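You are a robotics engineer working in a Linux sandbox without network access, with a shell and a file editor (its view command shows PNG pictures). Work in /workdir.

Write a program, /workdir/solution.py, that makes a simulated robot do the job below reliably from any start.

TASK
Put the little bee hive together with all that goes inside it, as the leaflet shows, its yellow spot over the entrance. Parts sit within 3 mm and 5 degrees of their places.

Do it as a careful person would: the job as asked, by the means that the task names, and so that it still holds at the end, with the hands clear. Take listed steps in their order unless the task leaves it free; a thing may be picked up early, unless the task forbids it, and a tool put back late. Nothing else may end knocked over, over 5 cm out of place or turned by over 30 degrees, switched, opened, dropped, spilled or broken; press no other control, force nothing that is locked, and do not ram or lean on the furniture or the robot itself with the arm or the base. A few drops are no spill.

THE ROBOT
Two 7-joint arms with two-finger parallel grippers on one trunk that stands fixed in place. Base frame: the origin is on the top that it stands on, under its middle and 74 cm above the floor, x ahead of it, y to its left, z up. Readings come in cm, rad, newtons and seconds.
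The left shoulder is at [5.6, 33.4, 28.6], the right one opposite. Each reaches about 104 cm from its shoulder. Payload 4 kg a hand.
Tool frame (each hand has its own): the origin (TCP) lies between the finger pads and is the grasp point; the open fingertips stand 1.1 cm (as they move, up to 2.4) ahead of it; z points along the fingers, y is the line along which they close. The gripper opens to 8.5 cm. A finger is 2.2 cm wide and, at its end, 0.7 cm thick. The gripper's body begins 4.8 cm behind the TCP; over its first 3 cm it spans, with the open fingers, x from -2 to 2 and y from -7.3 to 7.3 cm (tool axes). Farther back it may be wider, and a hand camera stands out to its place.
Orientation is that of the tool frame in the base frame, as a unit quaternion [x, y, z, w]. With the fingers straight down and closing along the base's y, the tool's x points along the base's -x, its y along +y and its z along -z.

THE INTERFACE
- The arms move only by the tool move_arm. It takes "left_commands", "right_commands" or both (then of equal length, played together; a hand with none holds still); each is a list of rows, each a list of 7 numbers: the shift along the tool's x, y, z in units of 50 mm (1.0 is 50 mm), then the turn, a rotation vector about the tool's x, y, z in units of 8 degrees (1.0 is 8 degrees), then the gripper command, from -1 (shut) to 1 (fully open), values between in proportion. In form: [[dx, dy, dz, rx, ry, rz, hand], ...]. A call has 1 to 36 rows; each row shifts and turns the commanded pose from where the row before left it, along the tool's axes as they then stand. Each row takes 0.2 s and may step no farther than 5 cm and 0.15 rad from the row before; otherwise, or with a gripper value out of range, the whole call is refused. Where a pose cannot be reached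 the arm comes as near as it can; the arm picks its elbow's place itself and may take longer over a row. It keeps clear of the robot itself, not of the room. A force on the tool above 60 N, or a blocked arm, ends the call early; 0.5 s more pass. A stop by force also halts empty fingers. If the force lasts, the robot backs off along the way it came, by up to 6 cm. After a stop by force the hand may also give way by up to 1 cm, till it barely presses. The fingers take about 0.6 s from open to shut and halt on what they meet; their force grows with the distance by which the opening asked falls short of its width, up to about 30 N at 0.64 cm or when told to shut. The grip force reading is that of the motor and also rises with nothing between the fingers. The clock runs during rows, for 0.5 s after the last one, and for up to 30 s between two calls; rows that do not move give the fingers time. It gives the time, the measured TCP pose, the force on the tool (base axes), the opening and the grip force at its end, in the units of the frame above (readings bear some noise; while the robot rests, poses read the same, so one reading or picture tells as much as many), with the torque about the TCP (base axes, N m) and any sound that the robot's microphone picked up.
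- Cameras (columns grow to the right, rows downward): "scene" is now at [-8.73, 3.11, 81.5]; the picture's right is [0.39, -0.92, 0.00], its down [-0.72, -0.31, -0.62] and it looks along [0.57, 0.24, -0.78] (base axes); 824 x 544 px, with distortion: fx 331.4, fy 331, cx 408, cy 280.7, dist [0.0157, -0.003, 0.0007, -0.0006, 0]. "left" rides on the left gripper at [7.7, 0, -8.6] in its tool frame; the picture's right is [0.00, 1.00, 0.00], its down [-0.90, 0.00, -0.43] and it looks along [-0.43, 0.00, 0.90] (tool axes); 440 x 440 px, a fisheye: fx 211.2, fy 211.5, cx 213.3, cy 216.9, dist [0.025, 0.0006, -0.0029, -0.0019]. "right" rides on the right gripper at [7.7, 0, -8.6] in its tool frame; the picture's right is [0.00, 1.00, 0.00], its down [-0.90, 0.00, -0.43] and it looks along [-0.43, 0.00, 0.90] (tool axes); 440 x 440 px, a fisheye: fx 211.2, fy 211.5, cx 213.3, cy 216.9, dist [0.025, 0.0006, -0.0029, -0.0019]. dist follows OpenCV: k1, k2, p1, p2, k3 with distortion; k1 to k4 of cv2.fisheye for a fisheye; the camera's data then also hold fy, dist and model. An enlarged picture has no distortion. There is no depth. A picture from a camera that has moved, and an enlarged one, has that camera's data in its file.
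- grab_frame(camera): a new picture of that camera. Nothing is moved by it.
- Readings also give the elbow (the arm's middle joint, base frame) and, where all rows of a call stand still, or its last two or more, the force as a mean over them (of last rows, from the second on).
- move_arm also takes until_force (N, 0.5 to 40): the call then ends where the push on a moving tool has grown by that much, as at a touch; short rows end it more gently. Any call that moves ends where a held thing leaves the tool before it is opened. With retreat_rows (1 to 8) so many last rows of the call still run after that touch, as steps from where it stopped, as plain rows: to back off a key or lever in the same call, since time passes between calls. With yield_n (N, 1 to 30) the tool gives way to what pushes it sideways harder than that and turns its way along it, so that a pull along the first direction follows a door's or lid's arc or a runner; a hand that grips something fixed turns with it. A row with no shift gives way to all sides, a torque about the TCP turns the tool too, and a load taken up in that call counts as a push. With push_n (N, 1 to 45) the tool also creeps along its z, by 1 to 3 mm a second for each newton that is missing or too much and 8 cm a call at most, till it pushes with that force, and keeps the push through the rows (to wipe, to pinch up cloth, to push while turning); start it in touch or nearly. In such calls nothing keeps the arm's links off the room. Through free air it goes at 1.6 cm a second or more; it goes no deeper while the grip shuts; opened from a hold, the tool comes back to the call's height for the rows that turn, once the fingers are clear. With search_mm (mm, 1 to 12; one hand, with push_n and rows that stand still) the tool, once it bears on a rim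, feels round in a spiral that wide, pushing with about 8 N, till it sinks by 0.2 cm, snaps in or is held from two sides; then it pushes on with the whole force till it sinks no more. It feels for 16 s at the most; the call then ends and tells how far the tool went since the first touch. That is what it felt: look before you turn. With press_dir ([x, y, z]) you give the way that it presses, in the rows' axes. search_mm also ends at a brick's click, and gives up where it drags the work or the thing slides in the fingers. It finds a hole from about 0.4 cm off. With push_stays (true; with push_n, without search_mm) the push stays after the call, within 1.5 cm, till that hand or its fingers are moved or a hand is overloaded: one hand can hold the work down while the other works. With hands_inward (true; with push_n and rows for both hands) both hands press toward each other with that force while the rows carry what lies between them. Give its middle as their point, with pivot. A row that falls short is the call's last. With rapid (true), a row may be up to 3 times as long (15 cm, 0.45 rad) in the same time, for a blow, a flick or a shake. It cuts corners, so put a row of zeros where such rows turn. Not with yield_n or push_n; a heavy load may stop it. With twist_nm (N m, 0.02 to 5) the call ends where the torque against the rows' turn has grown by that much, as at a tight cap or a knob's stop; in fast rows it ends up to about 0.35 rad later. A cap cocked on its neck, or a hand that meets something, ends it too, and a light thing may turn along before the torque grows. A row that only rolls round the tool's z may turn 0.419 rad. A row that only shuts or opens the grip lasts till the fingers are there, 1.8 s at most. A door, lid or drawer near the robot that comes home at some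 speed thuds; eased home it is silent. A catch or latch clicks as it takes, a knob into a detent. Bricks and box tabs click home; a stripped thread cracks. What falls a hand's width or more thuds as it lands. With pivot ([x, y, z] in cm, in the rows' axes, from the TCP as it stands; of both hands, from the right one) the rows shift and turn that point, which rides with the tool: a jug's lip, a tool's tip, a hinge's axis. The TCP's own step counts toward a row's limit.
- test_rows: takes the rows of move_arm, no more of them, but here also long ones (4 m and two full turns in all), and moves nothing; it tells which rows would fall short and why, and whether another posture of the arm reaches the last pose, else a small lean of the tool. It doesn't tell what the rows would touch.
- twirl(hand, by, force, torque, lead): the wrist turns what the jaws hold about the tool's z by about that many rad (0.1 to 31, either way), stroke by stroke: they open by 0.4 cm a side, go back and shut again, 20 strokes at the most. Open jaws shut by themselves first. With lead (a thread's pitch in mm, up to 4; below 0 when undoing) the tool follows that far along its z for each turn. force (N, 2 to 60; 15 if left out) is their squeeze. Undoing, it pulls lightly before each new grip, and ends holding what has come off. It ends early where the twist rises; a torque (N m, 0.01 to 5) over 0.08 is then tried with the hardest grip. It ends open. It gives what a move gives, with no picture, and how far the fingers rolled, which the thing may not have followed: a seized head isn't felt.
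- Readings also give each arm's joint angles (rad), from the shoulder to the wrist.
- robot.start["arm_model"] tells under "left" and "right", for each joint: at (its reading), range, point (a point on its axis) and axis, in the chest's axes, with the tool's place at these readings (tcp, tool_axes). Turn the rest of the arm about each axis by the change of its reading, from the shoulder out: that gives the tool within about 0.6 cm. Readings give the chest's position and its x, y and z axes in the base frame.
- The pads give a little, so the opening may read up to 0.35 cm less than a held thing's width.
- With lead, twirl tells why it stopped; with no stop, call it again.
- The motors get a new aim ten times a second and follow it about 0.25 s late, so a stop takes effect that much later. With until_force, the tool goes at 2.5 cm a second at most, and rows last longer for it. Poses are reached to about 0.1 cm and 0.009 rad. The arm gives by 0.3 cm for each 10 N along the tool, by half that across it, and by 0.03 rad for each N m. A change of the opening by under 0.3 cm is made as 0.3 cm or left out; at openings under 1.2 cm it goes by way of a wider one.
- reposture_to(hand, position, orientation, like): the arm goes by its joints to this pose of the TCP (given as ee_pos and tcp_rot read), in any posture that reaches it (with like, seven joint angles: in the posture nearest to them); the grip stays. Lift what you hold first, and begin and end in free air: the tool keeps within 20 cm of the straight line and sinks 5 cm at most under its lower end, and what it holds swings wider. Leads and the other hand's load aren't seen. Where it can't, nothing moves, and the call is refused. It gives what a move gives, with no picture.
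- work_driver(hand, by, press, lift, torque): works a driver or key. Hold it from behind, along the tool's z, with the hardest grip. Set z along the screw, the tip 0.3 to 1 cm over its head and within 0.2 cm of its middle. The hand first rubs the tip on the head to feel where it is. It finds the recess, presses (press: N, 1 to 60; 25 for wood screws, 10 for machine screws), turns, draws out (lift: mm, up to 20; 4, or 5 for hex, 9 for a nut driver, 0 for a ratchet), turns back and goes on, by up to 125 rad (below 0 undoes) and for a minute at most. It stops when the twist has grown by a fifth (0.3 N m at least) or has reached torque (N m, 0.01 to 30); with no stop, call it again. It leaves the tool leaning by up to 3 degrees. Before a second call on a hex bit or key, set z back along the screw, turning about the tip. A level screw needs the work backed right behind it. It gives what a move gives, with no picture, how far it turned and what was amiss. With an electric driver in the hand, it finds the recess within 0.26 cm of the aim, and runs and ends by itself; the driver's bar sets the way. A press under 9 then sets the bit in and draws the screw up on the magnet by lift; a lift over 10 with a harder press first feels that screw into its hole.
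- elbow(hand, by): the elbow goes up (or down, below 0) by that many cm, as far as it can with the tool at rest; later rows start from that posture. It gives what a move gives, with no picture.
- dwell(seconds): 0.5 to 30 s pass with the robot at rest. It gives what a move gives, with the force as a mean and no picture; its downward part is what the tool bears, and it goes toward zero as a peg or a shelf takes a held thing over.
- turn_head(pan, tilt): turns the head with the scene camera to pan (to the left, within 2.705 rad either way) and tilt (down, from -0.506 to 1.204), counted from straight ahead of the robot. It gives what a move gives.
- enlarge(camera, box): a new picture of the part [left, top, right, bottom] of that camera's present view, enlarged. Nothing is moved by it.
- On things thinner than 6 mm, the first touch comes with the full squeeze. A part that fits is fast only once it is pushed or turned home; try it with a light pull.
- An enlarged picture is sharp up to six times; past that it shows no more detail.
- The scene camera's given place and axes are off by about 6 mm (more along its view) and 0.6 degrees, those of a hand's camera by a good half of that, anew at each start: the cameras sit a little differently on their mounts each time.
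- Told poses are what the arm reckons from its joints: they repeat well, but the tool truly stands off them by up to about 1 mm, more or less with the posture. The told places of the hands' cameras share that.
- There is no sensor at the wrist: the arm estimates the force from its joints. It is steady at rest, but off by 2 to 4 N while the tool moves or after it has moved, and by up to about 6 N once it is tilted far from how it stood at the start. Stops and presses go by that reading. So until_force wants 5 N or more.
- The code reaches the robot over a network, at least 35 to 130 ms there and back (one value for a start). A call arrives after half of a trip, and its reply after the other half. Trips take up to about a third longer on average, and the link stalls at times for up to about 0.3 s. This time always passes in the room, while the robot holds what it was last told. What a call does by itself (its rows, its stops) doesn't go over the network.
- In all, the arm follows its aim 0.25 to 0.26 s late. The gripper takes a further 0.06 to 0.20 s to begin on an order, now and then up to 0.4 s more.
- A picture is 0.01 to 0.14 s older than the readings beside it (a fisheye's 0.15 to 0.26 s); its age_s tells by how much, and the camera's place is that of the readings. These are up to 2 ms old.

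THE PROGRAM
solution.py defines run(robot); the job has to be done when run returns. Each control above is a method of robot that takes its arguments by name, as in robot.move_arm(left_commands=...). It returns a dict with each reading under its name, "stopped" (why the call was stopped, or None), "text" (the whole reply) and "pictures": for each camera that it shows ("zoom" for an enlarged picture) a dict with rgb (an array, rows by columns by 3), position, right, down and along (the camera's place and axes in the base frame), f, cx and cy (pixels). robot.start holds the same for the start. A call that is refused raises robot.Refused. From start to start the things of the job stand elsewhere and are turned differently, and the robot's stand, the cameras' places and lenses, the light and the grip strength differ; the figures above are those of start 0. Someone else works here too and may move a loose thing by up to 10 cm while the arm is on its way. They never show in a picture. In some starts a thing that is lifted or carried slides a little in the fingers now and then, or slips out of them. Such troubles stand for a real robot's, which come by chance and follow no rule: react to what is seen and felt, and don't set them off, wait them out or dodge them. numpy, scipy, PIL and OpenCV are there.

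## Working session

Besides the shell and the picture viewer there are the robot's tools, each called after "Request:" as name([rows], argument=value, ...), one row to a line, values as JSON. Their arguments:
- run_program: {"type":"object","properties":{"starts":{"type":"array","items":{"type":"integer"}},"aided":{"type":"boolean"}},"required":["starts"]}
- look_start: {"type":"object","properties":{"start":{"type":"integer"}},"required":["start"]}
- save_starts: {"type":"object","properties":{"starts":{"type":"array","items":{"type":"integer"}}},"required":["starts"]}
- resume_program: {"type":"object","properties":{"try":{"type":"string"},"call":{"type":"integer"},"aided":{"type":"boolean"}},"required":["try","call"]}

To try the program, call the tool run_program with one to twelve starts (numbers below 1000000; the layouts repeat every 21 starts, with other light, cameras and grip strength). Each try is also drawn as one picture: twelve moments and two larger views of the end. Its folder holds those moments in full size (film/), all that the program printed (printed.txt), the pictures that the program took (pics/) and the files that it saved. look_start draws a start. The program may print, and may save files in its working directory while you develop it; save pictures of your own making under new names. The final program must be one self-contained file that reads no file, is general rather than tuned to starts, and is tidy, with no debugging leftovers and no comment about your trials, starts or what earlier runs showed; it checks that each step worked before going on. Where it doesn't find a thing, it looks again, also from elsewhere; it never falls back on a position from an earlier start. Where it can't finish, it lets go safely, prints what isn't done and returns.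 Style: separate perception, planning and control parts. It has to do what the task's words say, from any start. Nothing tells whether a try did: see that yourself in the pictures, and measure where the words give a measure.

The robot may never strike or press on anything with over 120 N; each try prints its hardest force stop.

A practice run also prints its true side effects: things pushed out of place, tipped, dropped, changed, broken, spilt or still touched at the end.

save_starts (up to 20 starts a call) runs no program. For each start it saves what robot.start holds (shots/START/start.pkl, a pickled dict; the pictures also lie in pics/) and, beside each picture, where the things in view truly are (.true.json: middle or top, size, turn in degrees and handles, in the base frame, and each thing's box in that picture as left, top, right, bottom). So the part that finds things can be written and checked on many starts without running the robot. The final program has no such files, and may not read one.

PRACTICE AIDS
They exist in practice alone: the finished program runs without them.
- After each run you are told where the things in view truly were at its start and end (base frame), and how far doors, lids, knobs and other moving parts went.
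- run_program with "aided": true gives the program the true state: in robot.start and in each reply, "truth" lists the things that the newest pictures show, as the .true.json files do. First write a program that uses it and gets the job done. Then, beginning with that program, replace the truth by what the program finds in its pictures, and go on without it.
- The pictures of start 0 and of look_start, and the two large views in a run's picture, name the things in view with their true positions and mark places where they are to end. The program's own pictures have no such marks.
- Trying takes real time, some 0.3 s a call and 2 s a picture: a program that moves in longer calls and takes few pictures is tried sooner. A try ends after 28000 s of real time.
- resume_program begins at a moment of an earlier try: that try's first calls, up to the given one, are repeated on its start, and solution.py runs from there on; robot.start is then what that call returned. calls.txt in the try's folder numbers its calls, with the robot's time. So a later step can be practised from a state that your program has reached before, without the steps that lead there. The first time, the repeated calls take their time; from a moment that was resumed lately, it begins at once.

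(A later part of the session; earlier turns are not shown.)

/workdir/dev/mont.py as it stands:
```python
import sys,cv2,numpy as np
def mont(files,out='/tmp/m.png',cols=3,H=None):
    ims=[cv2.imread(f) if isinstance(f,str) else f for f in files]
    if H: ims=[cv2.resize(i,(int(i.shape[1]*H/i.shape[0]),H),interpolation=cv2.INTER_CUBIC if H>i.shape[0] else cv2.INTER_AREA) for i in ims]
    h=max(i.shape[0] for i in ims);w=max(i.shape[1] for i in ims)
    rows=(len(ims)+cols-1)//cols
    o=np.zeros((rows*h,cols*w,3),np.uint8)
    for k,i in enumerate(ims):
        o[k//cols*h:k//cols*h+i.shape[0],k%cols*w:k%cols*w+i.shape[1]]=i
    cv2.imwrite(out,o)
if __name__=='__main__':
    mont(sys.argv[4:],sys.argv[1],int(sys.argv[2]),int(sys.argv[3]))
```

View /tmp/s.png

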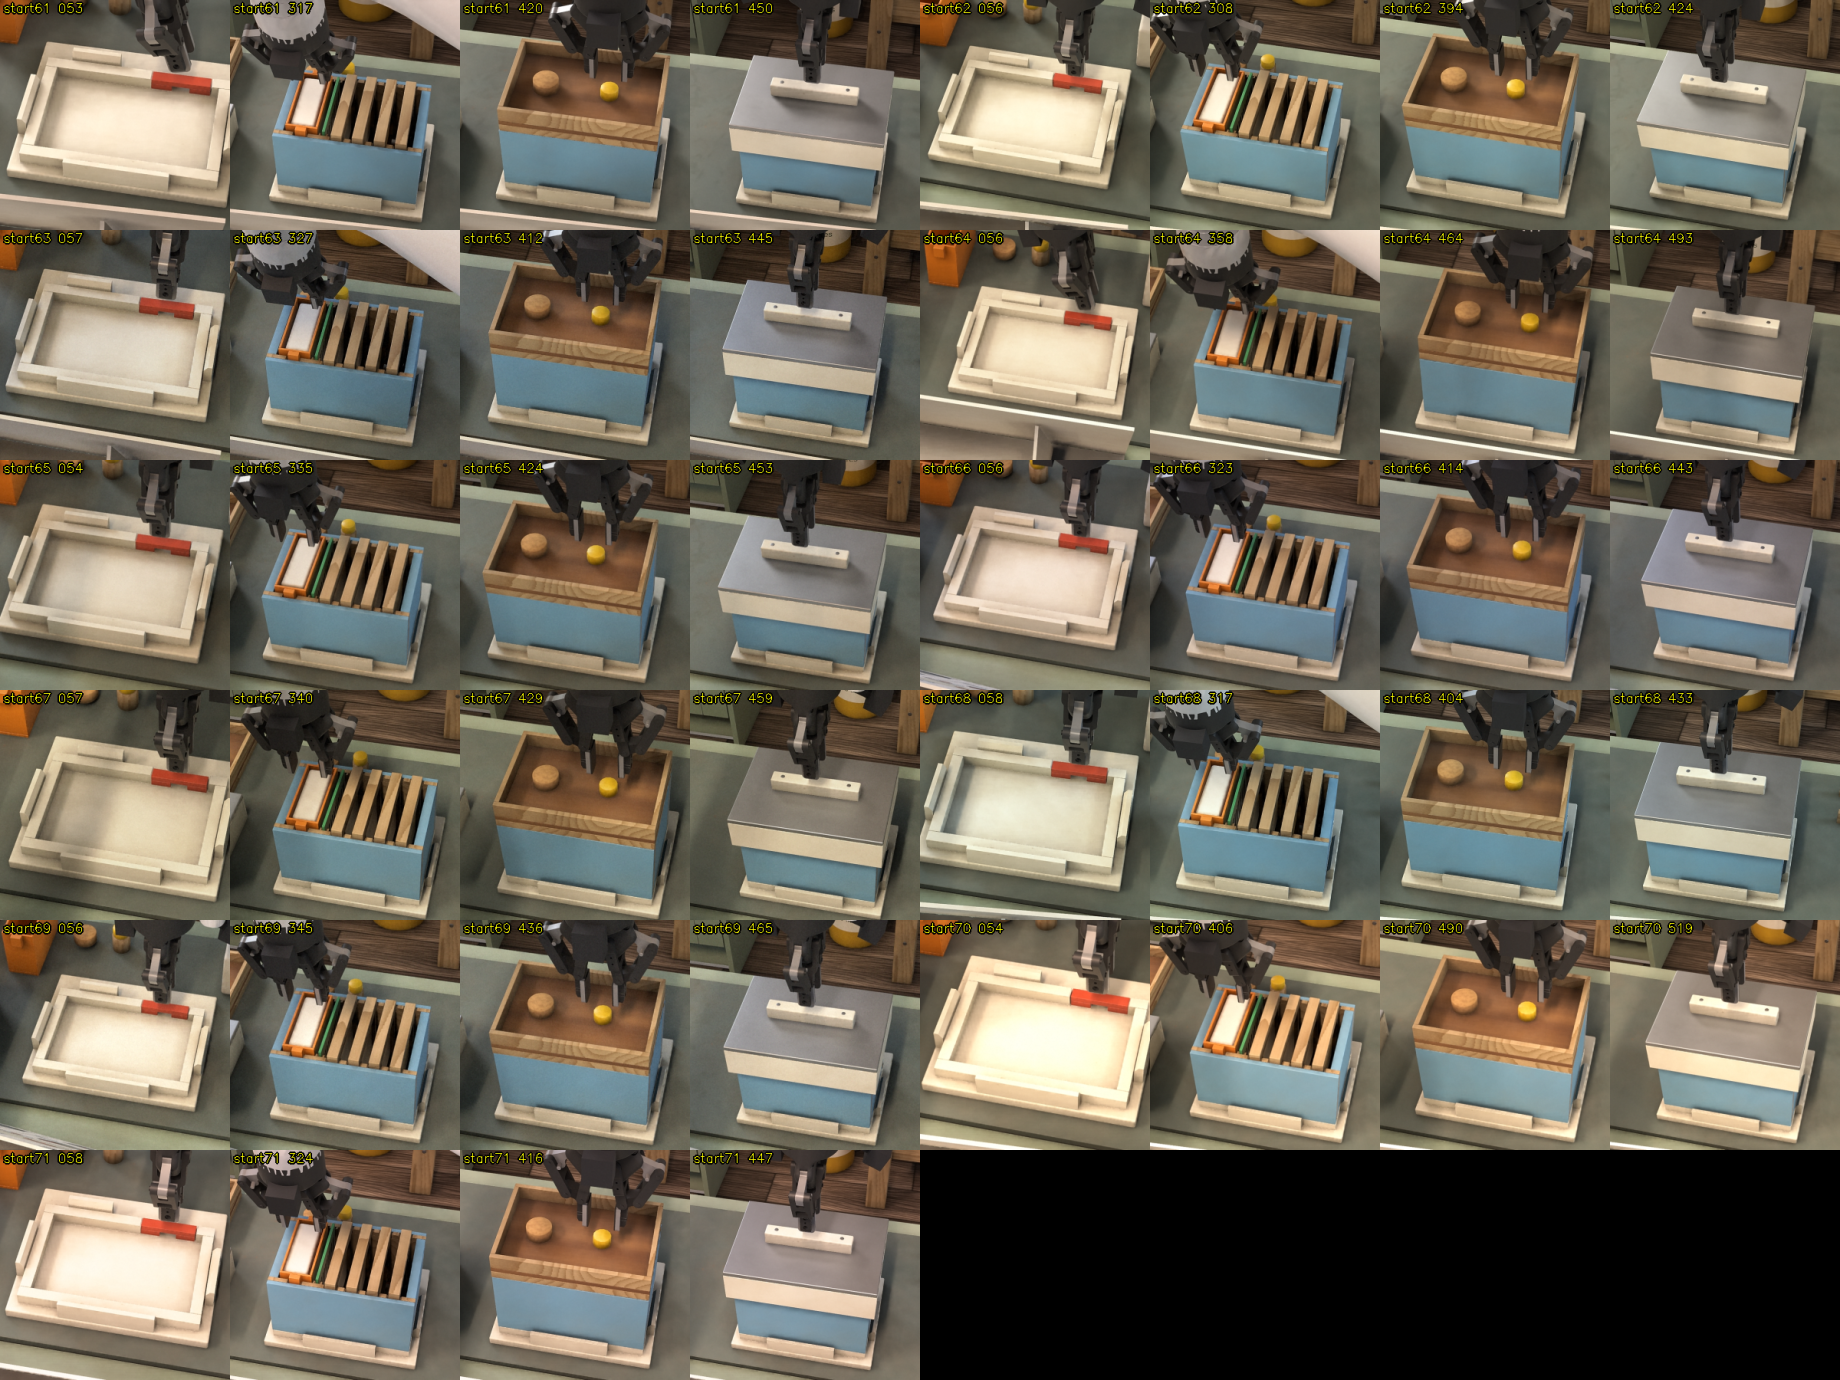

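```bash
cd /workdir && cat src/f_planning*
```

```text
# ======================================================================== planning

class Setback(Exception):
    """Something went wrong that another attempt may mend."""


class Impasse(Exception):
    """The job cannot be taken further."""


@dataclass(frozen=True)
class Step:
    """A part, what bears it, its seat there, how far above the seat the two first meet and the push that it needs."""
    kind: str
    base: str
    seat: tuple
    entry: float
    press: float = 0.0


STEPS = (
    Step("block", "floor", (4.55, ENTRANCE, 1.2), 1.4),
    Step("body", "floor", (-1.25, 0, 2.6), 0.95),
    Step("excluder", "body", (0, GROOVE, -1.4), 11.4),
    *(Step("frame", "body", (0, slot, 0.8), 9.2) for slot in FRAME_SLOTS),
    Step("feeder", "body", (0, FEEDER_SLOT, 3.4), 7.3),
    Step("fondant", "feeder", (0, 0, 0.35), 7.15),
    Step("crown", "body", (0, 0, 10), 0.9),
    Step("cork", "crown", (0, BIG_HOLE, 1.1), 0.7, press=14),
    Step("plug", "crown", (0, SMALL_HOLE, -0.7), 2.5, press=14),
    Step("roof", "crown", (0, 0, -0.8), 4.5),
)

# ------------------------------------------------------------------------ grips

TILTS = np.radians([0, 8, -8, 15, -15, 23, -23, 32, -32, 45, -45])
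FAN = np.radians(np.arange(0, 360, 15))
DIAMETERS = [np.array([-np.sin(angle), np.cos(angle), 0]) for angle in FAN[:12]]


@dataclass(frozen=True, eq=False)
class Grip:
    """In a part's frame: the tool, the way that it comes in, the width between the pads, and how poor a choice it is."""
    tool: np.ndarray
    way: np.ndarray
    width: float
    cost: float


@dataclass(frozen=True)
class Handling:
    grips: list  # with which the part can be put in
    pinches: list  # with which it can be taken up when it has fallen over, to be handed on
    spins: int = 2  # how many ways round it fits
    release: float = 1.2  # how far the fingers open to let go
    soft: bool = False


def pinch(point, axis, angle, beyond, width):
    """The tool closing along an axis and turned about it, with its fingertips so far beyond a point."""
    ahead = X if axis[2] else -Z
    tool = pose(turn=axis * angle) @ pose(turn=np.c_[np.cross(axis, ahead), axis, ahead])
    return shifted(tool, point + tool[:3, 2] * (beyond - fingertip(width)))


def from_above(spots, width, depths, tilts=TILTS, cost=0.0):
    """Grips at points of a part's top, each with its line of closing; the fingers reach down to the depths."""
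    beyond = lambda depth, tilt: (depth / 2 - 1.1 * abs(np.sin(tilt))) / np.cos(tilt)
    return [Grip(pinch(spot - Z * depth / 2, side * axis, tilt, beyond(depth, tilt), width),
                 -Z, width, cost + 4 * abs(tilt) + 1.5 * min(rank, 2) + 3 * shallow)
            for (rank, (spot, axis)), (shallow, depth), tilt, side
            in product(enumerate(spots), enumerate(depths), tilts, SIDES)]


def all_round(spots, width, beyonds, angles=FAN, cost=0.0):
    """Grips at points within a part from all sides of the line of closing; the fingers reach so far beyond them."""
    tools = [(pinch(spot, side * axis, angle, beyond, width), shallow)
             for (spot, axis), (shallow, beyond), angle, side in product(spots, enumerate(beyonds), angles, SIDES)]
    return [Grip(tool, tool[:3, 2], width, cost + 2 * shallow) for tool, shallow in tools]


def walls(x, y, z):
    return ((-x, 0, z), X), ((x, 0, z), X), ((0, -y, z), Y), ((0, y, z), Y)


def over_walls(x, y, z):
    return [(spot, Z) for spot, _ in walls(x, y, z)]


def along_x(xs, z, axis):
    return [((x, 0, z), axis) for x in xs]


def along_y(ys, z, axis):
    return [((0, y, z), axis) for y in ys]


def across(z):
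    return [(z * Z, axis) for axis in DIAMETERS]


FLAT = FAN[[6, 18]]
HANDLING = {
    "block": Handling(
        from_above(along_y((0, -1.5, 1.5), 1.4, X), 1.2, (1.2, 0.9)),
        all_round(along_x((0,), 0.7, Y), 6.0, (0.3, 0)) + all_round(along_x((-0.7, 0.7), 0.7, Y), 6.0, (0.3, 0), cost=2)
        + all_round(along_y((-2, 2), 0.7, Z), 1.4, (0.3, 0), cost=1)
        + all_round(along_y((-2, 2), 0.7, X), 1.2, (0.3, 0), cost=1), release=0.8),
    "body": Handling(
        from_above(walls(5.8, 8.9, 10), 1.2, (3.2, 2.6)), all_round(walls(5.8, 8.9, 1.5), 1.2, (1.5, 0)), spins=1),
    "excluder": Handling(
        from_above(along_x((0, -2.5, 2.5, -4.3, 4.3), 12.1, Y), 0.4, (2.4, 1.4)),
        all_round([spot for z in (1.2, 6, 11) for spot in along_x((-4, 4), z, Y)], 0.4, (1,))),
    "frame": Handling(
        from_above(along_x((0, -2.5, 2.5, -4.3, 4.3), 10.1, Y), 1.4, (1.7, 1.1, 0.6)),
        all_round([spot for z in (0.5, 4, 9.2) for spot in along_x((-4.4, 4.4), z, Y)], 1.4, (1,))
        + all_round(along_x((-4.5, 4.5), 4, X), 0.53, (-0.25,), FLAT)
        + all_round(along_x((0, -2.7, 2.7), 0.3, Z), 0.6, (-0.25,), FLAT, cost=1)
        + all_round(along_x((-2.7, 2.7), 9.35, Z), 1.5, (-0.25,), FLAT), release=0.4),
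    "feeder": Handling(
        from_above(along_x((0, -2, 2), 7.5, Y), 4.2, (1.6, 0.8))
        + from_above(along_x((-5.2, 5.2), 7.5, X), 1.0, (1.3, 0.9), cost=6),
        all_round(along_x((-3.5, 3.5), 3, Y), 4.2, (1, 0)) + all_round(along_x((-3.5, 3.5), 3.75, Z), 7.5, (1, 0), cost=1),
        release=0.6),
    "fondant": Handling(
        from_above(along_x((0, -2, 2), 6.8, Y), 3.2, (1.1, 1.7)),
        all_round(along_x((-2.8, 2.8), 2.5, Y), 3.2, (1, 0)) + all_round(along_x((-2.8, 2.8), 3.4, Z), 6.8, (1, 0), cost=1),
        release=0.3, soft=True),
    "crown": Handling(
        from_above(walls(6.1, 9.2, 3.7), 0.6, (1.7, 1.3)),
        all_round(walls(6.1, 9.2, 0), 0.6, (1, 0.4)) + all_round(over_walls(6.1, 9.2, 1.85), 3.7, (1.2,)), spins=1),
    "cork": Handling(
        from_above(across(2.1), 3.2, (1.15, 0.8), TILTS[:7]), all_round(across(1.4), 3.2, (0.5, 0.3)), spins=4, release=0.8),
    "plug": Handling(
        from_above(across(3.8), 2.2, (1.1, 0.8), TILTS[:7]),
        all_round(across(1.2), 1.2, (0.6, 0.1)) + all_round(across(1.0), 1.2, (0.3,), cost=2), spins=4, release=0.8),
    "roof": Handling(
        from_above(along_y((0,), 7.2, X), 1.76, (1.8, 1.3)),
        all_round(walls(6.9, 10, 1.5), 0.6, (1.5, 0)) + all_round(over_walls(6.9, 10, 2.58), 5.17, (1.2,))),
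}

# ------------------------------------------------------------------------ plans

HOVER, STAGE = 2.5, 9.0  # fingertips off a part, and off one that the other hand holds
LIFT, APPROACH = 4.0, 2.5  # a part off its place, and over its entry
EMPTY_ROOM, LOADED_ROOM = 4.0, 2.4  # round a hand on its way
EASY_REACH = 69.0  # ahead of the robot, with the fingers straight down
MEETING_POINTS = list(product((48, 55), (-10, 0, 10), (24, 30, 36)))
MEETING_TURNS = Rotation.random(2000, 0).as_matrix()
SHOVES = [(*shift, 0) for distance in (4, 8, 13) for shift in circle(distance, corners=12)]
SHOVING_TOOLS = [tool_pose((0, 0, 0), np.array([*lean, 0, roll])) for roll in steps(2.4, 0.8)
                 for lean in ((0, 0), *circle(0.3, corners=8), *circle(0.6, corners=8))]


def miss_of(thing, seat):
    """How a part stands off a pose: the shift of its top, its tilt and its turn."""
    local = inverse(seat) @ thing.pose
    turn = 0.0 if thing.kind in ROUND else np.arctan2(local[1, 0], local[0, 0])
    period = 2 * np.pi / HANDLING[thing.kind].spins
    shift = transform(local, thing.shape.top) - thing.shape.top
    return shift, tilt_of(local), abs((turn + period / 2) % period - period / 2)


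def seated(thing, seat, slack=1.0):
    shift, tilt, turn = miss_of(thing, seat)
    return max(length(shift[:2]) / 0.26, abs(shift[2]) / 0.2, tilt / 0.065, turn / 0.065) < slack


def strain(hand, tool):
    """How awkward a pose is for the arm."""
    angles = lean_and_roll(tool)
    return max(length(wrist_of(tool) - shoulder(hand)) - 66, 0) / 3 + 0.1 * angles[3] ** 2 + length(angles[:3]) ** 2


def cheapest_first(options):
    return [option for _, option in sorted(options, key=lambda each: each[0])]


def station(point, roll, height):
    """A pose from which a hand's camera looks down on a point."""
    return pose((point[0] - (1 if roll else 5), point[1], height), -0.21 * Y) @ pose(turn=roll * Z) @ FACING


def route(hand, start, end, load, obstacles, room, rise=0.0):
    """Waypoints straight up, across and straight down: the lowest way that leaves room, or None."""
    raised = lambda tool, height: shifted(tool, Z * max(height - tool[2, 3], 0))
    first = start[2, 3] + rise
    for margin, height in product((room, room / 2, room / 5), min(first, end[2, 3]) + np.arange(0, 29, 1.5)):
        up, over = raised(start, max(height, first)), raised(end, height)
        count = 3 + int(length(over[:3, 3] - up[:3, 3]) / 2.5 + 8 * angle_between(up, over))
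        way = [between(up, over, share) for share in np.linspace(0, 1, count)]
        reached = [within_reach(hand, tool) for tool in way]
        if reached[-1 if up[2, 3] == start[2, 3] else 0] and reached == sorted(reached) \
                and all(gap(load(tool), obstacles, margin + 0.1) >= margin for tool in way[1:]):
            return [up, over, end]
    return None


@dataclass(eq=False)
class Plan:
    """How one hand takes a part to a place: its seat, where the other hand takes it over, or a roomier spot."""
    thing: Thing
    hand: str
    grip: Grip
    base: Thing
    place: np.ndarray = None  # in the base's frame
    entry: float = 0.0
    press: float = 0.0
    opening: float = FULL_OPENING
    taker: "Plan" = None

    @property
    def grasp(self):
        return self.thing.pose @ self.grip.tool

    @property
    def released(self):
        """The opening with which the fingers let go."""
        return np.clip(self.grip.width + HANDLING[self.thing.kind].release, 1.6, FULL_OPENING)

    def drawn_back(self, tool, room=HOVER):
        """The tool, drawn back from where it grips until the fingertips are so far off the part."""
        way, tips = self.grip.way, [(side * 1.1, 0, fingertip(self.grip.width)) for side in SIDES]
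        depth = (transform(self.grip.tool, tips) @ way).max() - (self.thing.shape.corners @ way).min()
        return tool @ pose(-self.grip.tool[:3, :3].T @ way * (depth + HOVER) - Z * (room - HOVER))

    def clear(self, tool, opening, obstacles, margin):
        """Whether the hand has room at a grip and on its way in or out."""
        back = self.drawn_back(tool)
        return all(gap(hand_solids(tool + (back - tool) * share, opening), obstacles, margin + 0.1) > margin
                   for share in (0, 0.3, 0.6, 1))

    def seat(self, height=0.0):
        return shifted(self.base.pose @ self.place, Z * height)

    def tool(self, height=0.0):
        return self.seat(height) @ self.grip.tool

    def load(self, tool):
        return [*hand_solids(tool, self.grip.width), (self.thing.shape, tool @ inverse(self.grip.tool))]


class Planner:
    """Chooses grips, places and where to look from."""

    def __init__(self, scene):
        self.scene = scene
        self.tried = []  # a grip that has been used on the present part is a second choice

    def obstacles(self, *left_out):
        return [*solids_of(without(self.scene.things, *left_out)), (KEEP_OUT, self.scene.one("board").pose)]

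    def watcher(self, hand):
        """The other hand at its post."""
        return hand_solids(self.post(other_hand(hand)), FULL_OPENING)

    def around(self, plan):
        """What the hand and its load have to keep clear of."""
        return self.obstacles(plan.thing) + self.watcher(plan.hand)

    def steps_left(self):
        kinds = [step.kind for step in STEPS]
        built = [thing.kind for thing in self.scene.hive]
        return [step for k, step in enumerate(STEPS) if kinds[:k + 1].count(step.kind) > built.count(step.kind)]

    def parts_for(self, step):
        """The loose parts for a step, the nearest to the hive first; one that lies on the hive has to go first."""
        parts = sorted((thing for thing in self.scene.loose if thing.kind == step.kind),
                       key=lambda thing: length(thing.middle - self.scene.hive[0].middle))
        return parts[:1] if self.scene.on_hive(parts[0]) else parts

    def seat(self, step):
        return self.scene.one(step.base).pose @ pose(step.seat)

    def plan(self, step):
        """The best plan for a step: with one hand, else with two, else by way of another spot, else None."""
        plan = next((plan for plans, thing in product((self.direct, self.relays, self.detours), self.parts_for(step))
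                     for plan in plans(step, thing)), None)
        self.tried += [plan.grip] if plan else []
        return plan

    def grasps(self, thing, grips):
        """The hands and grips with which a part is within reach, each with its cost."""
        aside = thing.middle[1] - self.scene.hive[0].middle[1]
        for (hand, side), grip in product(HANDS.items(), grips):
            tool = thing.pose @ grip.tool
            if tool[2, 2] < -0.2 and within_reach(hand, tool) and within_reach(hand, shifted(tool, Z * (LIFT + 2))):
                yield grip.cost + strain(hand, tool) + max(-aside * side - 8, 0) / 3 + self.tried.count(grip), hand, grip

    def finishes(self, step, thing, hand, grip):
        """The plans in which a hand with this grip reaches the seat, each with its cost."""
        spins = HANDLING[step.kind].spins
        for spin in np.arange(spins) * 2 * np.pi / spins:
            plan = Plan(thing, hand, grip, self.scene.one(step.base), pose(step.seat, Z * spin), step.entry, step.press)
            if within_reach(hand, plan.tool()) and within_reach(hand, plan.tool(step.entry + 2 * APPROACH)):
                yield strain(hand, plan.tool()), plan

    def direct(self, step, thing):
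        for plan in cheapest_first((cost + more + 0.5 * angle_between(plan.grasp, plan.tool()), plan)
                                   for cost, hand, grip in self.grasps(thing, HANDLING[step.kind].grips)
                                   for more, plan in self.finishes(step, thing, hand, grip)):
            if self.drop(plan) is not None and self.can_take(plan) \
                    and self.can_carry(plan, plan.grasp, plan.tool(plan.entry + APPROACH), LIFT):
                yield plan

    def lifts(self, thing):
        """The plans, as yet without a place, in which a hand takes a part up in any way."""
        handling = HANDLING[thing.kind]
        return filter(self.can_take, cheapest_first(
            (cost, Plan(thing, hand, grip, self.scene.one("board")))
            for cost, hand, grip in self.grasps(thing, handling.pinches + handling.grips)))

    def relays(self, step, thing):
        for giver in islice(self.lifts(thing), 16):
            for giver.taker in islice(self.takers(step, giver, giver.grasp), 3):
                if self.meet(giver, giver.taker):
                    yield giver

    def detours(self, step, thing):
        """The plans in which a part is set down on a free spot from which it can go on."""
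        lifts, spot = list(islice(self.lifts(thing), 8)), self.free_spots(thing)[0]
        for lie in sorted(thing.shape.lies, key=lambda lie: -lie[2, :3] @ thing.pose[2, :3])[:3] if lifts else ():
            lie = shifted(lie, -transform(lie, thing.shape.middle) * (1, 1, 0))
            places = [pose(spot, Z * turn) @ lie for turn in FAN[::3]]
            places.sort(key=lambda place: angle_between(place, thing.pose))
            plans = (replace(plan, place=inverse(plan.base.pose) @ place) for place, plan in product(places, lifts))
            plan = next(filter(self.can_set_down, plans), None)
            if plan and self.goes_on(step, thing, plan.seat()):
                yield plan

    def goes_on(self, step, thing, place):
        """Whether a part could be put in if it lay at a place."""
        before, thing.pose = thing.pose, place
        found = any(chain(self.direct(step, thing), self.relays(step, thing)))
        thing.pose = before
        return found

    def takers(self, step, giver, tool):
        """The plans in which the other hand takes a part from one that holds it with its tool at a pose."""
        holding = hand_solids(tool, giver.grip.width)
        for plan in cheapest_first((grip.cost + cost, plan) for grip in HANDLING[step.kind].grips
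                                   for cost, plan in self.finishes(step, giver.thing, other_hand(giver.hand), grip)):
            if giver.clear(tool, giver.released, hand_solids(plan.grasp, plan.grip.width), 0.35) \
                    and self.open_for(plan, holding, 0.35) and self.drop(plan) is not None:
                yield plan

    def meet(self, giver, taker):
        """Gives the giver a place in the air at which both hands have room. False if there is none."""
        options, turns = [], MEETING_TURNS
        for plan in (giver, taker):
            ways = turns @ plan.grip.tool[:3, 2]
            turns = turns[(ways[:, 2] < 0.1) & (ways[:, 1] * HANDS[plan.hand] < -0.3)]
        for turn, point in product(turns, MEETING_POINTS):
            frame = pose(point - turn @ giver.thing.shape.middle, turn)
            tools = [(plan, frame @ plan.grip.tool) for plan in (giver, taker)]
            if all(within_reach(plan.hand, tool) and within_reach(plan.hand, plan.drawn_back(tool, STAGE))
                   for plan, tool in tools):
                options.append((sum(strain(plan.hand, tool) for plan, tool in tools) + point[2] / 20, frame))
        obstacles = {giver: self.around(giver), taker: self.obstacles(taker.thing)}
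        roomy = (frame for frame in cheapest_first(options)
                 if all(gap(plan.load(frame @ plan.grip.tool), obstacles[plan], 4) == 4 for plan in obstacles))
        for frame in islice(roomy, 4):
            giver.place, took = inverse(giver.base.pose) @ frame, frame @ taker.grip.tool
            if self.can_carry(giver, giver.grasp, giver.tool(), LIFT) \
                    and self.can_carry(taker, took, taker.tool(taker.entry + APPROACH), 0) \
                    and self.can_travel(taker, taker.drawn_back(took, STAGE), giver.load(giver.tool())) \
                    and self.can_travel(replace(giver, opening=FULL_OPENING), giver.drawn_back(giver.tool(), STAGE),
                                        taker.load(took)):
                return True
        return False

    def can_take(self, plan):
        return self.open_for(plan, self.around(plan), 0.04) \
            and self.can_travel(plan, plan.drawn_back(plan.grasp), self.watcher(plan.hand) + solids_of([plan.thing]))

    def can_set_down(self, plan):
        return within_reach(plan.hand, plan.tool()) and plan.clear(plan.tool(), plan.released, self.around(plan), 0.04) \
            and self.can_carry(plan, plan.grasp, plan.tool(LIFT), LIFT)

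    def can_travel(self, plan, end, others):
        return route(plan.hand, self.post(plan.hand), end, lambda tool: hand_solids(tool, plan.opening),
                     self.obstacles(plan.thing) + others, EMPTY_ROOM) is not None

    def can_carry(self, plan, start, end, rise):
        return route(plan.hand, start, end, plan.load, self.around(plan), LOADED_ROOM, rise) is not None

    @staticmethod
    def open_for(plan, obstacles, margin):
        """Gives a plan the widest opening that has room on the way in. False if there is none."""
        fits = lambda room: plan.clear(plan.grasp, plan.grip.width + room, obstacles, margin)
        if not (fits(0.35) and plan.clear(plan.grasp, plan.grip.width + 0.35, solids_of([plan.thing]), 0.04)):
            return False
        plan.opening = plan.grip.width + next((room for room in (2.0, 1.4, 0.9, 0.6) if fits(room) and fits(1.3 * room)
                                               and plan.grip.width + room <= FULL_OPENING), 0.35)
        return True

    def drop(self, plan):
        """How far above its seat a part has to be let go for the fingers to stay clear; None if too far."""
        obstacles, most = self.obstacles(plan.thing), 0.2 if plan.press else 0.4 * plan.entry
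        clear = lambda height: all(gap(hand_solids(plan.tool(height), opening), obstacles, 0.2) > 0.06
                                   for opening in (plan.released, plan.grip.width))
        return next(height for height in (*np.arange(0, most, 0.1), most) if clear(height)) if clear(most) else None

    def rooms(self, thing, spots):
        """How far each spot is from the other things that rise above it; tall ones count as nearer."""
        taken = np.concatenate([transform(other.pose, other.shape.skin[::2]) for other in without(self.scene.things, thing)])
        lines = taken - spots[:, None]
        return np.where(lines[..., 2] > 0.3, length(lines[..., :2]) - 0.3 * lines[..., 2], np.inf).min(1)

    def free_spots(self, thing):
        """Spots on the board for a part, those with the most room and within easy reach first."""
        board = self.scene.one("board")
        spots = grid(bounds(board.shape.corners[:, :2], -2 - thing.shape.radius / 2), 1.5).reshape(-1, 2)
        spots = transform(board.pose, np.c_[spots, np.full(len(spots), BOARD_HEIGHT)])
        return spots[np.argsort(0.3 * np.maximum(spots[:, 0] - EASY_REACH, 0) - self.rooms(thing, spots))]

    def resting_place(self, plan):
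        """The tool's pose with which a held part stands upright on the best spot that the hand reaches."""
        tools = (pose(spot, plan.seat()[:3, :3]) @ plan.grip.tool for spot in self.free_spots(plan.thing))
        return next(tool for tool in tools if within_reach(plan.hand, shifted(tool, Z * 12)))

    def shove(self, step):
        """A hemmed-in part for a step, a hand and the waypoints along which it pushes the part free; or None."""
        return next(((thing, *push) for thing in self.parts_for(step) for push in self.shoves(thing)), None)

    def shoves(self, thing):
        """The pushes that take a part to more room, the best first."""
        foot = np.append(thing.middle[:2], thing.corners[:, 2].min())
        low, high = bounds(self.scene.hive[0].corners if foot[2] > 8 else self.scene.one("board").corners, -3)
        shifts = np.array([shift for shift in SHOVES if ((low < foot + shift) & (foot + shift < high))[:2].all()] or [0 * Z])
        ends, obstacles = foot + shifts, self.obstacles(thing)
        costs = 0.2 * length(shifts) + np.maximum(ends[:, 0] - EASY_REACH, 0) - np.minimum(self.rooms(thing, ends), 7)
        room = lambda shift: gap([(thing.shape, shifted(thing.pose, shift + 0.2 * Z))], obstacles, 0)
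        least = room(0 * Z) - 0.1
        free = [shift for shift in shifts[np.argsort(costs)] if min(map(room, np.linspace(0 * Z, shift, 12))) > least]
        for height, shift in product(np.arange(0, np.ptp(thing.corners[:, 2]) / 2, 2), free):
            yield from self.pushes(thing, foot + Z * height, shift)

    def pushes(self, thing, foot, shift):
        """The hands and waypoints with which shut fingers come down behind a part, push it and go up again."""
        way = unit(shift)
        behind = foot + way * (((thing.corners - foot) @ way).min() - 1.5)
        reach = pose(-Z * (np.ptp(thing.corners[:, 2]) + HOVER))
        options = []
        for hand, tool in product(HANDS, SHOVING_TOOLS):
            start = shifted(tool, behind - tool[:3, 2] * fingertip(0) + Z * (0.2 + np.abs(tool[2, :2]) @ (1.1, 0.7)))
            end = shifted(start, shift + 0.6 * way)
            path = [start @ reach, start, end, shifted(end, -way) @ reach]
            if all(within_reach(hand, tool) for tool in path):
                options.append((strain(hand, start), (hand, path)))
        for hand, path in cheapest_first(options):
            around = self.obstacles(thing) + self.watcher(hand)
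            legs = zip(path, path[1:], (around + solids_of([thing]), around, around))
            if all(gap(hand_solids(tool, 0), obstacles, 0.2) > 0.1
                   for one, other, obstacles in legs for tool in np.linspace(other, one, 6)):
                yield hand, path

    def post(self, hand):
        """Where an idle hand watches the hive from."""
        side, middle = HANDS[hand], self.scene.hive[0].middle
        return pose((middle[0] - 6, middle[1] + 28.5 * side, 34), -0.26 * Y) @ pose(turn=-0.96 * side * X) @ FACING

    def lookout(self, hand, point, roll):
        """The pose nearest over a point from which a hand can look down on it."""
        height = self.scene.corners[:, 2].max() + 10
        poses = (station(point + (shoulder(hand) - point) * share, roll, height) for share in np.arange(0, 0.6, 0.04))
        return next((tool for tool in poses if within_reach(hand, tool)), self.post(hand))
```

```bash
cd /workdir && cat dev/snap.py dev/tail.py dev/mk.sh; sed -n 222,256p runs/034_start70/calls.txt | cut -c1-260; cat runs/034_start70/printed.txt
```

```text
import sys,time,glob,pickle,zlib,os
sys.path.insert(0,'/workdir/dev')
exec(''.join(open(f).read() for f in sorted(glob.glob('/workdir/src/*.py'))))
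from mont import mont
GRIPPED_SHAPES['wasted']=SHAPES['wasted']=SHAPES['frame']
np.set_printoptions(precision=2,suppress=True,linewidth=190)
NAMES = {'hive floor':'floor','entrance block':'block','hive body':'body','queen excluder':'excluder','wax frame':'frame','frame feeder':'feeder','fondant block':'fondant','crown board':'crown','feed hole cork':'cork','queen cell plug':'plug','hive roof':'roof'}
class Run:
    def __init__(s,name):
        s.dir='/workdir/runs/'+name;s.snaps=pickle.load(open(s.dir+'/snaps.pkl','rb'));f=s.dir+'/crc.pkl'
        if not os.path.exists(f): pickle.dump({zlib.crc32(np.ascontiguousarray(cv2.imread(p)[...,::-1]).tobytes()):p for p in glob.glob(s.dir+'/pics/*.png')},open(f,'wb'))
        s.crc=pickle.load(open(f,'rb'))
    def load(s,n,after=False):
        d=s.snaps[n];sc=Scene();sc.things=[Thing(k,p.copy()) for k,p in d['after' if after else 'things']];sc.hive=[sc.things[i] for i in d['hive']]
        for t,v in zip(sc.things,d.get('settled',())): t.settled=v
        for c,e in d['mounts'].items(): sc.mounts[c].error=e.copy()
        V=[]
        for m in d['views']:
            pic=dict(m['pic'],rgb=np.ascontiguousarray(cv2.imread(s.crc[m['crc']])[...,::-1]))
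            V.append(View(pic,sc.mounts[m['cam']],[x for h in HANDS for x in hand_solids(m['tools'][h],m['widths'][h],h!=m['cam'])],m['limbs']));V[-1].meta=m
        return sc,V,(sc.things[d['thing']] if d['thing'] is not None else None),d
def truth(d,thing):
    c=[t for t in d['truth'] if NAMES.get(t['name'])==thing.kind]
    return min(c,key=lambda t:length(np.array(t['centre'])-thing.middle)) if c else dict(centre=[np.nan]*3,tilt=0,yaw=0)
def draw(view,things,scenery,scale=1,crop=None):
    im=cv2.resize(view.rgb[...,::-1],None,fx=scale,fy=scale,interpolation=cv2.INTER_CUBIC)
    for k,t in enumerate(things):
        P,_=view.edges_of(t,scenery)
        for u in (view.project(P)+.5)*scale-.5: cv2.circle(im,tuple((u*16).round().astype(int)),12,(255,0,255) if k==0 else (255,255,0),-1,cv2.LINE_AA,4)
    if crop:
        u=view.project(things[0].middle)*scale;r=int(max(view.scale(things[0].middle)*things[0].shape.radius*crop*scale,30))
        im=cv2.getRectSubPix(im,(2*r,2*r),tuple(map(float,u)))
    return im
def show(run,ns,out='/tmp/m.png',crop=1.3,H=400,cols=3):
    R=Run(run);ims=[]
    for n in ns:
        sc,V,t,d=R.load(n,True)
        ims+=[draw(v,[t]+without(sc.hive,t),sc.things,2,crop) for v in V]
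    mont(ims,out,cols,H)
if __name__=='__main__': show(sys.argv[1],list(map(int,sys.argv[2:])))


# ---- development harness
import pickle, time, traceback, zlib
np.set_printoptions(precision=2, suppress=True, linewidth=200)
NAMES = {'hive floor':'floor','entrance block':'block','hive body':'body','queen excluder':'excluder','wax frame':'frame','frame feeder':'feeder','fondant block':'fondant','crown board':'crown','feed hole cork':'cork','queen cell plug':'plug','hive roof':'roof'}
class D: armed=False; todo=0; noplan=0; log=None; t=0; truth=[]; snaps=[]; notes=[]; job=None; pics=0; depth=0
def L(*a):
    print('%6.1f'%D.t, *a, file=D.log, flush=True)
def NOTE(*a):
    L('!!',*a); D.notes.append('%.0f '%D.t+' '.join(map(str,a))[:110])
class Proxy:
    def __init__(s,r): s._r=r; s.start=r.start; s.Refused=r.Refused
    def __getattr__(s,n):
        f=getattr(s._r,n)
        def g(**k):
            if n=='move_arm' and D.armed and not k.get('until_force'):
                key=D.job.hand+'_commands';rows=[list(x) for x in k[key]];D.armed=False
                c=int(D.rs.uniform(.05,1 if START<2000 else .5)*len(rows));shut=rows[0][6];op=min(1,2*(D.job.held.grip.width+1.5)/8.5-1)
                rows=rows[:c]+[x[:6]+[op] for x in rows[c:c+2]];rows=rows[:34]
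                f(**{key:rows+[[0]*6+[op]]});r=f(**{key:[[0]*6+[shut]]});r['stopped']='the held thing left the tool (injected)'
                D.t=r['time_s'];NOTE('INJECT',D.job.held.thing.kind,c,'at',r[D.job.hand+'_ee_pos']);return r
            r=f(**k); D.t=r.get('time_s',D.t)
            if n in('grab_frame','enlarge'): D.pics+=1
            if 'truth' in r: D.truth=r['truth']
            if r.get('stopped'): L('   stop:',r['stopped'][:90],[r[h+'_ft_force'] for h in HANDS if h+'_commands' in k])
            for l in r.get('text','').split('\n'):
                if 'heard' in l: NOTE(l)
            return r
        return g
def TR(thing):
    c=[t for t in D.truth if NAMES.get(t['name'])==thing.kind]
    if not c: return '-'
    t=min(c,key=lambda t:length(np.array(t['centre'])-thing.middle))
    return 'true %s y%s t%s err %s'%(t['centre'],t['yaw'],t['tilt'],thing.middle-t['centre'])
def PS(thing): return '%s %s %s'%(thing.kind,thing.middle,np.degrees(turn_of(thing.pose)).round(1))
_vi=View.__init__
def vi(s,picture,mount,solids,limbs):
    _vi(s,picture,mount,solids,limbs); r=D.job.rig
    s.meta=dict(pic={k:v for k,v in picture.items() if k!='rgb'},crc=zlib.crc32(np.ascontiguousarray(picture['rgb']).tobytes()),cam=[c for c,m in D.job.scene.mounts.items() if m is mount][0],limbs=limbs,tools={h:r.tool(h) for h in HANDS},widths={h:r.width(h) for h in HANDS})
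View.__init__=vi
def wrap_scene(name):
    f=getattr(Scene,name)
    def g(s,views,*a):
        thing=a[0] if a and isinstance(a[0],Thing) else None
        snap=dict(name=name,t=D.t,views=[v.meta for v in views],mounts={c:m.error.copy() for c,m in s.mounts.items()},settled=[t.settled for t in s.things],things=[(t.kind,t.pose.copy()) for t in s.things],hive=[s.things.index(t) for t in s.hive],thing=s.things.index(thing) if thing else None,args=a[1:] if thing else a,truth=D.truth)
        before=[t.pose.copy() for t in s.things];t0=time.process_time()
        r=f(s,views,*a); dt=time.process_time()-t0
        snap['after']=[(t.kind,t.pose.copy()) for t in s.things];snap['result']=r;D.snaps.append(snap);n=len(D.snaps)-1
        if thing:
            b=before[s.things.index(thing)]
            L('  #%d'%n,name,r,PS(thing),'moved',thing.middle-transform(b,thing.shape.middle),'ev %.2f'%evidence(views,thing,s.things),[round(evidence([v],thing,s.things),2) for v in views],'hive %.2f'%s.hive_evidence(views) if name=='measure' else '',TR(thing),'cpu %.1f'%dt)
        elif name=='trace_hive': NOTE('#%d trace_hive'%n,r,s.hive[0].middle-transform(before[s.things.index(s.hive[0])],s.hive[0].shape.middle))
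        elif name=='refresh': L('  #%d refresh'%n,'cpu %.1f'%dt,np.array([evidence(views,t,s.things,9) for t in s.things]))
        else: L('  #%d'%n,name,len(s.things),'cpu %.1f'%dt)
        return r
    setattr(Scene,name,g)
for n in('discover','confirm','recover','trace_hive','refresh','measure'): wrap_scene(n)
def wrap(cls,name,pre=None,post=None):
    f=getattr(cls,name)
    def g(s,*a,**k):
        if pre: pre(s,*a,**k)
        try: r=f(s,*a,**k)
        except (Setback,Impasse) as e:
            if not hasattr(e,'seen'): e.seen=1; NOTE(type(e).__name__,name,e)
            raise
        if post: post(s,r,*a,**k)
        return r
    setattr(cls,name,g)
def MS(plan,h=0):
    sh,ti,tu=miss_of(plan.thing,plan.seat(h)); return '%s tilt %.1f turn %.1f'%(sh,np.degrees(ti),np.degrees(tu))
def TRM(plan):
    g=lambda th:min([t for t in D.truth if NAMES.get(t['name'])==th.kind] or [dict(centre=[np.nan]*3)],key=lambda t:length(np.array(t['centre'])-th.middle))['centre']
    return np.array(g(plan.thing))-g(plan.base)-(transform(plan.seat(),plan.thing.shape.middle)-plan.base.middle)
wrap(Job,'__init__',pre=lambda s,r:setattr(D,'job',s))
wrap(Job,'survey',post=lambda s,r:[L(' ',PS(t),TR(t)) for t in s.scene.things])
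wrap(Job,'build_in',pre=lambda s,st:(L('=====',st.kind),SAVE()))
LR=lambda t:np.degrees(lean_and_roll(t))[[0,1,3]].round()
wrap(Planner,'plan',post=lambda s,p,*a:NOTE('no plan') if not p else (L if p.entry or p.taker else NOTE)(' plan',p.hand,p.seat()[:3,3],LR(p.grasp),LR(p.tool()),'w',p.grip.width,'open',p.opening,*(('TAKER',p.tool()[:3,3],LR(p.seat()@p.taker.grip.tool),LR(p.taker.tool())) if p.taker else ())))
wrap(Job,'grasp',post=lambda s,r,p:L(' grasped',s.rig.width(s.hand),s.rig.reading[s.hand+'_grasp_force'],'F',s.rig.force(s.hand)))
wrap(Job,'feel_towards',post=lambda s,r,g,*a:L('   feel',r,s.rig.tool(s.hand)[:3,3]-g[:3,3],'F',s.rig.force(s.hand)))
wrap(Rig,'settle',post=lambda s,r,h,g,*a:L('   settle',s.tool(h)[:3,3]-g[:3,3],'%.3f'%angle_between(s.tool(h),g)))
def offs(s,r,w,sp,hand=None,**k):
    h=hand or s.hand;o=s.rig.offset(h,w[-1])
    if o>.6: NOTE('SHORT go',h,s.rig.tool(h)[:3,3]-w[-1][:3,3],'%.2f'%o)
wrap(Job,'go',post=offs)
wrap(Job,'measure',post=lambda s,r,p,*a:None if a else L('   held miss',MS(p),'true',TRM(p)))
wrap(Job,'align',post=lambda s,r,p:L(' align',r))
wrap(Job,'slide',post=lambda s,r,p,h:L(' slide',r))
wrap(Planner,'shove',post=lambda s,r,t:NOTE('shove',t.kind,r and (r[1],r[2][1][:3,3],r[2][2][:3,3])))
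wrap(Job,'centre',post=lambda s,r,p,h:L(' centre',r))
wrap(Job,'lower',post=lambda s,r,p,*a:L(' lower',r) if r else NOTE('lower failed',p.thing.kind,MS(p)))
wrap(Job,'insert',post=lambda s,r,p:L(' inspect',MS(p),'true',TRM(p)) if seated(p.thing,p.seat()) else NOTE('unseated',p.thing.kind,MS(p)))
wrap(Rig,'park',pre=lambda s,h:D.t>25 and NOTE('park',h,s.reading[h+'_joint angles']))
wrap(Job,'hand_over',post=lambda s,r,*a:NOTE('handed over',r.thing.kind))
wrap(Job,'search',post=lambda s,r,t,*a:NOTE('found',PS(t),TR(t)[-22:]))
for n in('put_down','back_off','search','carry','let_go','hand_over','pick'): wrap(Job,n,pre=lambda s,*a,n=n:L(' >',n))
def SAVE(): pickle.dump(D.snaps,open('snaps.pkl','wb'))
import os,re
START=int(re.findall(r'start(\d+)',os.getcwd())[-1]) if 'start' in os.getcwd() else 0
D.rs=np.random.default_rng(START)
if 1000<=START<9000:
    ATTEMPTS=12
    _carry,_build,_plan=Job.carry,Job.build_in,Planner.plan
    def carry(s,goal):
        D.armed=D.todo>0;D.todo-=1
        try: _carry(s,goal)
        finally: D.armed=False
    def plan(s,*a):
        p=_plan(s,*a);D.noplan+=not p
        if D.noplan>3: raise Impasse('no plan twice')
        return p
    def build(s,st):
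        D.todo=int(D.rs.uniform()<TORTURE.get(st.kind,0));D.noplan=0;n=len(s.scene.hive);th=s.planner.parts_for(st)[0]
        try: _build(s,st)
        except Impasse:
            NOTE('SKIP',st.kind)
            if st.kind in('body','feeder','crown') or s.held or gap(solids_of([th]),solids_of(s.scene.hive),1)<.3 and th.middle[2]>8: raise
            globals()['STEPS']=tuple(x for x in STEPS if x is not st)
            if st.kind=='frame': th.kind='wasted';GRIPPED_SHAPES['wasted']=SHAPES['wasted']=SHAPES['frame']
    Job.carry,Job.build_in,Planner.plan=carry,build,plan
    TORTURE=dict(block=1,body=.5,excluder=.5,frame=.4,feeder=1,fondant=1,crown=1,cork=1,plug=1,roof=1)
    if START>=2000: TORTURE.update(body=1,excluder=1,frame=.6)
if 9100<=START<9200:
    _inspect,_seated=Job.inspect,seated
    def inspect(s,plan):
        def once(*a,**k):
            globals()['seated']=_seated;return False
        globals()['seated']=once
        try: _inspect(s,plan)
        finally: globals()['seated']=_seated
    Job.inspect=inspect
_run=run
def run(robot):
    D.log=open('log.txt','w'); 
    try: _run(Proxy(robot))
    except Exception: L(traceback.format_exc()); print(traceback.format_exc()[-700:])
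    SAVE(); print('t %.0f pics %d cpu %.0f'%(D.t,D.pics,time.process_time())); print('\n'.join([n for n in D.notes if not re.search('heard|slipped out|SHORT',n)][:(40 if START>=1000 else 12)]))
#!/bin/bash
cd /workdir; cat src/*.py "$@" > solution.py; python3 -m py_compile solution.py; rm -rf __pycache__
222 388.0 s move_arm
223 389.5 s move_arm
224 393.8 s move_arm
225 398.8 s move_arm
226 399.1 s enlarge
227 399.2 s grab_frame
228 399.3 s enlarge
229 402.8 s move_arm
230 405.6 s move_arm
231 405.8 s grab_frame
232 406.0 s enlarge
233 407.9 s move_arm
234 408.9 s move_arm
235 411.9 s move_arm
236 416.0 s move_arm
237 417.4 s move_arm
238 419.2 s move_arm
239 421.0 s move_arm
240 422.9 s move_arm
241 425.0 s move_arm
242 426.6 s move_arm
243 428.5 s move_arm
244 430.4 s move_arm
245 432.1 s move_arm
246 433.3 s move_arm
247 434.5 s move_arm
248 440.1 s move_arm
249 446.4 s move_arm
250 446.4 s enlarge
251 453.1 s move_arm
252 453.2 s enlarge
253 453.3 s enlarge
254 453.4 s enlarge
255 472.6 s move_arm
256 472.7 s grab_frame
Setback with the frame: the part slipped out.
Setback with the frame: there is no way for the hand.
Setback with the frame: there is no way for the hand.
Setback with the frame: there is no way for the hand.
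Setback with the frame: there is no way for the hand.
Setback with the frame: the part is stuck.
Setback with the frame: there is no way for the hand.
Setback with the frame: there is no way for the hand.
Setback with the frame: there is no way for the hand.
Setback with the frame: the part slipped out.
The hive is together, each part within 1.1 mm and 1.8 degrees.
```

```bash
cd /workdir && grep -n -B14 -A22 "no way" runs/030_start2013/log.txt | cut -c1-230 | head -120; grep -l "no way" runs/*/log.txt runs/*/printed.txt
```

```text
290- 675.2  > pick
291- 694.0   #73 refresh cpu 0.2 [0.77 0.89 0.64 0.89 0.9  0.64 0.71 0.63 0.61 0.7  0.81 0.64 0.95 0.55 0.75 0.84]
292- 694.0   #74 confirm True frame [54.63 -0.27  6.18] [ -3.  -83.7  -3.3] moved [-0.04 -0.   -0.  ] ev 0.87 [0.89, 0.88, 0.82, 0.88]  true [54.8, -0.2, 6.2] y86.0 t84 err [-0.17 -0.07 -0.02] cpu 1.2
293- 701.0    feel True [-0.04 -0.    0.03] F [0.2 1.8 0.9]
294- 701.0   #75 confirm True frame [54.67 -0.25  6.18] [ -3.  -83.7  -3.4] moved [0.04 0.02 0.  ] ev 0.88 [0.84, 0.89]  true [54.8, -0.2, 6.2] y86.0 t84 err [-0.13 -0.05 -0.02] cpu 0.6
295- 703.1  grasped 1.41 25.0 F [0.2 1.8 0.8]
296- 703.1  > hand_over
297- 703.1  > carry
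298- 704.5    feel True [-0.02 -0.03 -0.01] F [ 0.5  1.7 -1.9]
299- 715.6   #76 measure True frame [ 47.99 -10.2   23.91] [-35.  -26.6 -69.3] moved [-0.06 -0.17 -0.08] ev 0.93 [0.94, 0.82, 0.95] hive 0.79 true [48.1, -10.2, 23.9] y13.0 t41 err [-0.11 -0.    0.01] cpu 1.4
300- 722.7    feel True [0.05 0.07 0.05] F [-2.1  2.3 -1.1]
301- 722.7   #77 confirm True frame [ 48.05 -10.28  23.81] [-35.1 -26.5 -69.2] moved [ 0.05 -0.08 -0.1 ] ev 0.93 [0.84, 0.94]  true [48.1, -10.2, 23.9] y13.0 t41 err [-0.05 -0.08 -0.09] cpu 0.7
302- 724.8  grasped 1.41 24.7 F [-0.6  3.4 -0.8]
303- 724.8  > let_go
304: 729.2 !! Setback hand_over there is no way for the hand
305- 729.2  > put_down
306- 729.2  > carry
307- 731.2    feel True [-0.02 -0.08  0.03] F [-1.9  1.4 -0.7]
308- 733.9    stop: stopped in row 11 (left hand): the held thing left the tool; the commanded pose is now the [[-3.0, 2.7, -1.8]]
309- 733.9 !! Setback go the part slipped out
310- 733.9  > back_off
311- 736.3  > search
312- 753.7   #78 recover True frame [51.29 -9.49  1.6 ] [-84.6  36.  -36. ] moved [ 3.45  0.81 -5.27] ev 0.85 [0.81, 0.92, 0.88, 0.82]  true [51.4, -9.5, 1.6] y-122.0 t90 err [-0.11  0.01 -0.  ] cpu 14.4
313- 753.7 !! found frame [51.29 -9.49  1.6 ] [-84.6  36.  -36. ] rr [-0.11  0.01 -0.  ]
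314- 753.7  plan right [ 45.97 -12.99  20.47] [ 0. -0. 44.] [47. -7. 63.] w 0.53 open 2.5300000000000002 TAKER [ 43.18 -11.    26.12] [-38.  26. -16.] [ 0. -0. -0.]
315- 753.7  > pick
316- 772.5   #79 refresh cpu 0.2 [0.46 0.9  0.55 0.89 0.9  0.68 0.78 0.55 0.54 0.59 0.79 0.46 0.95 0.48 0.8  0.89]
317- 772.5   #80 confirm True frame [51.3  -9.49  1.6 ] [-84.6  35.9 -35.9] moved [0.01 0.   0.  ] ev 0.87 [0.83, 0.91, 0.91, 0.88]  true [51.4, -9.5, 1.6] y-122.0 t90 err [-0.1   0.01 -0.  ] cpu 1.4
318- 778.0    feel True [-0.02  0.06 -0.04] F [0.2 0.4 1. ]
319- 778.0   #81 confirm True frame [51.3  -9.47  1.6 ] [-84.7  35.8 -35.9] moved [0.   0.02 0.  ] ev 0.83 [0.8, 0.88]  true [51.4, -9.5, 1.6] y-122.0 t90 err [-0.1   0.03 -0.  ] cpu 0.7
320- 780.1  grasped 0.61 23.6 F [0.3 0.4 1. ]
321- 780.1  > hand_over
322- 780.1  > carry
323- 781.5    feel True [-0.01 -0.01  0.03] F [ 1.5 -0.5 -1.9]
324- 790.6   #82 measure True frame [ 47.95 -10.16  24.02] [-41.3  20.3 -15.2] moved [-0.04 -0.1   0.09] ev 0.87 [0.92, 0.84, 0.89] hive 0.73 true [48.0, -10.1, 24.0] y81.0 t46 err [-0.05 -0.06  0.02] cpu 1.4
325- 797.7    feel True [ 0.05  0.01 -0.05] F [-2.3  2.3  0. ]
326- 797.7   #83 confirm True frame [ 47.93 -10.18  23.96] [-41.4  20.3 -15. ] moved [-0.03 -0.02 -0.06] ev 0.90 [0.91, 0.9]  true [48.0, -10.1, 24.0] y81.0 t46 err [-0.07 -0.08 -0.04] cpu 0.7
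runs/015_start1013/log.txt
runs/019_start1103/log.txt
runs/023_start1109/log.txt
runs/024_start26/log.txt
runs/030_start2013/log.txt
runs/015_start1013/printed.txt
runs/019_start1103/printed.txt
runs/030_start2013/printed.txt
runs/034_start70/printed.txt
```

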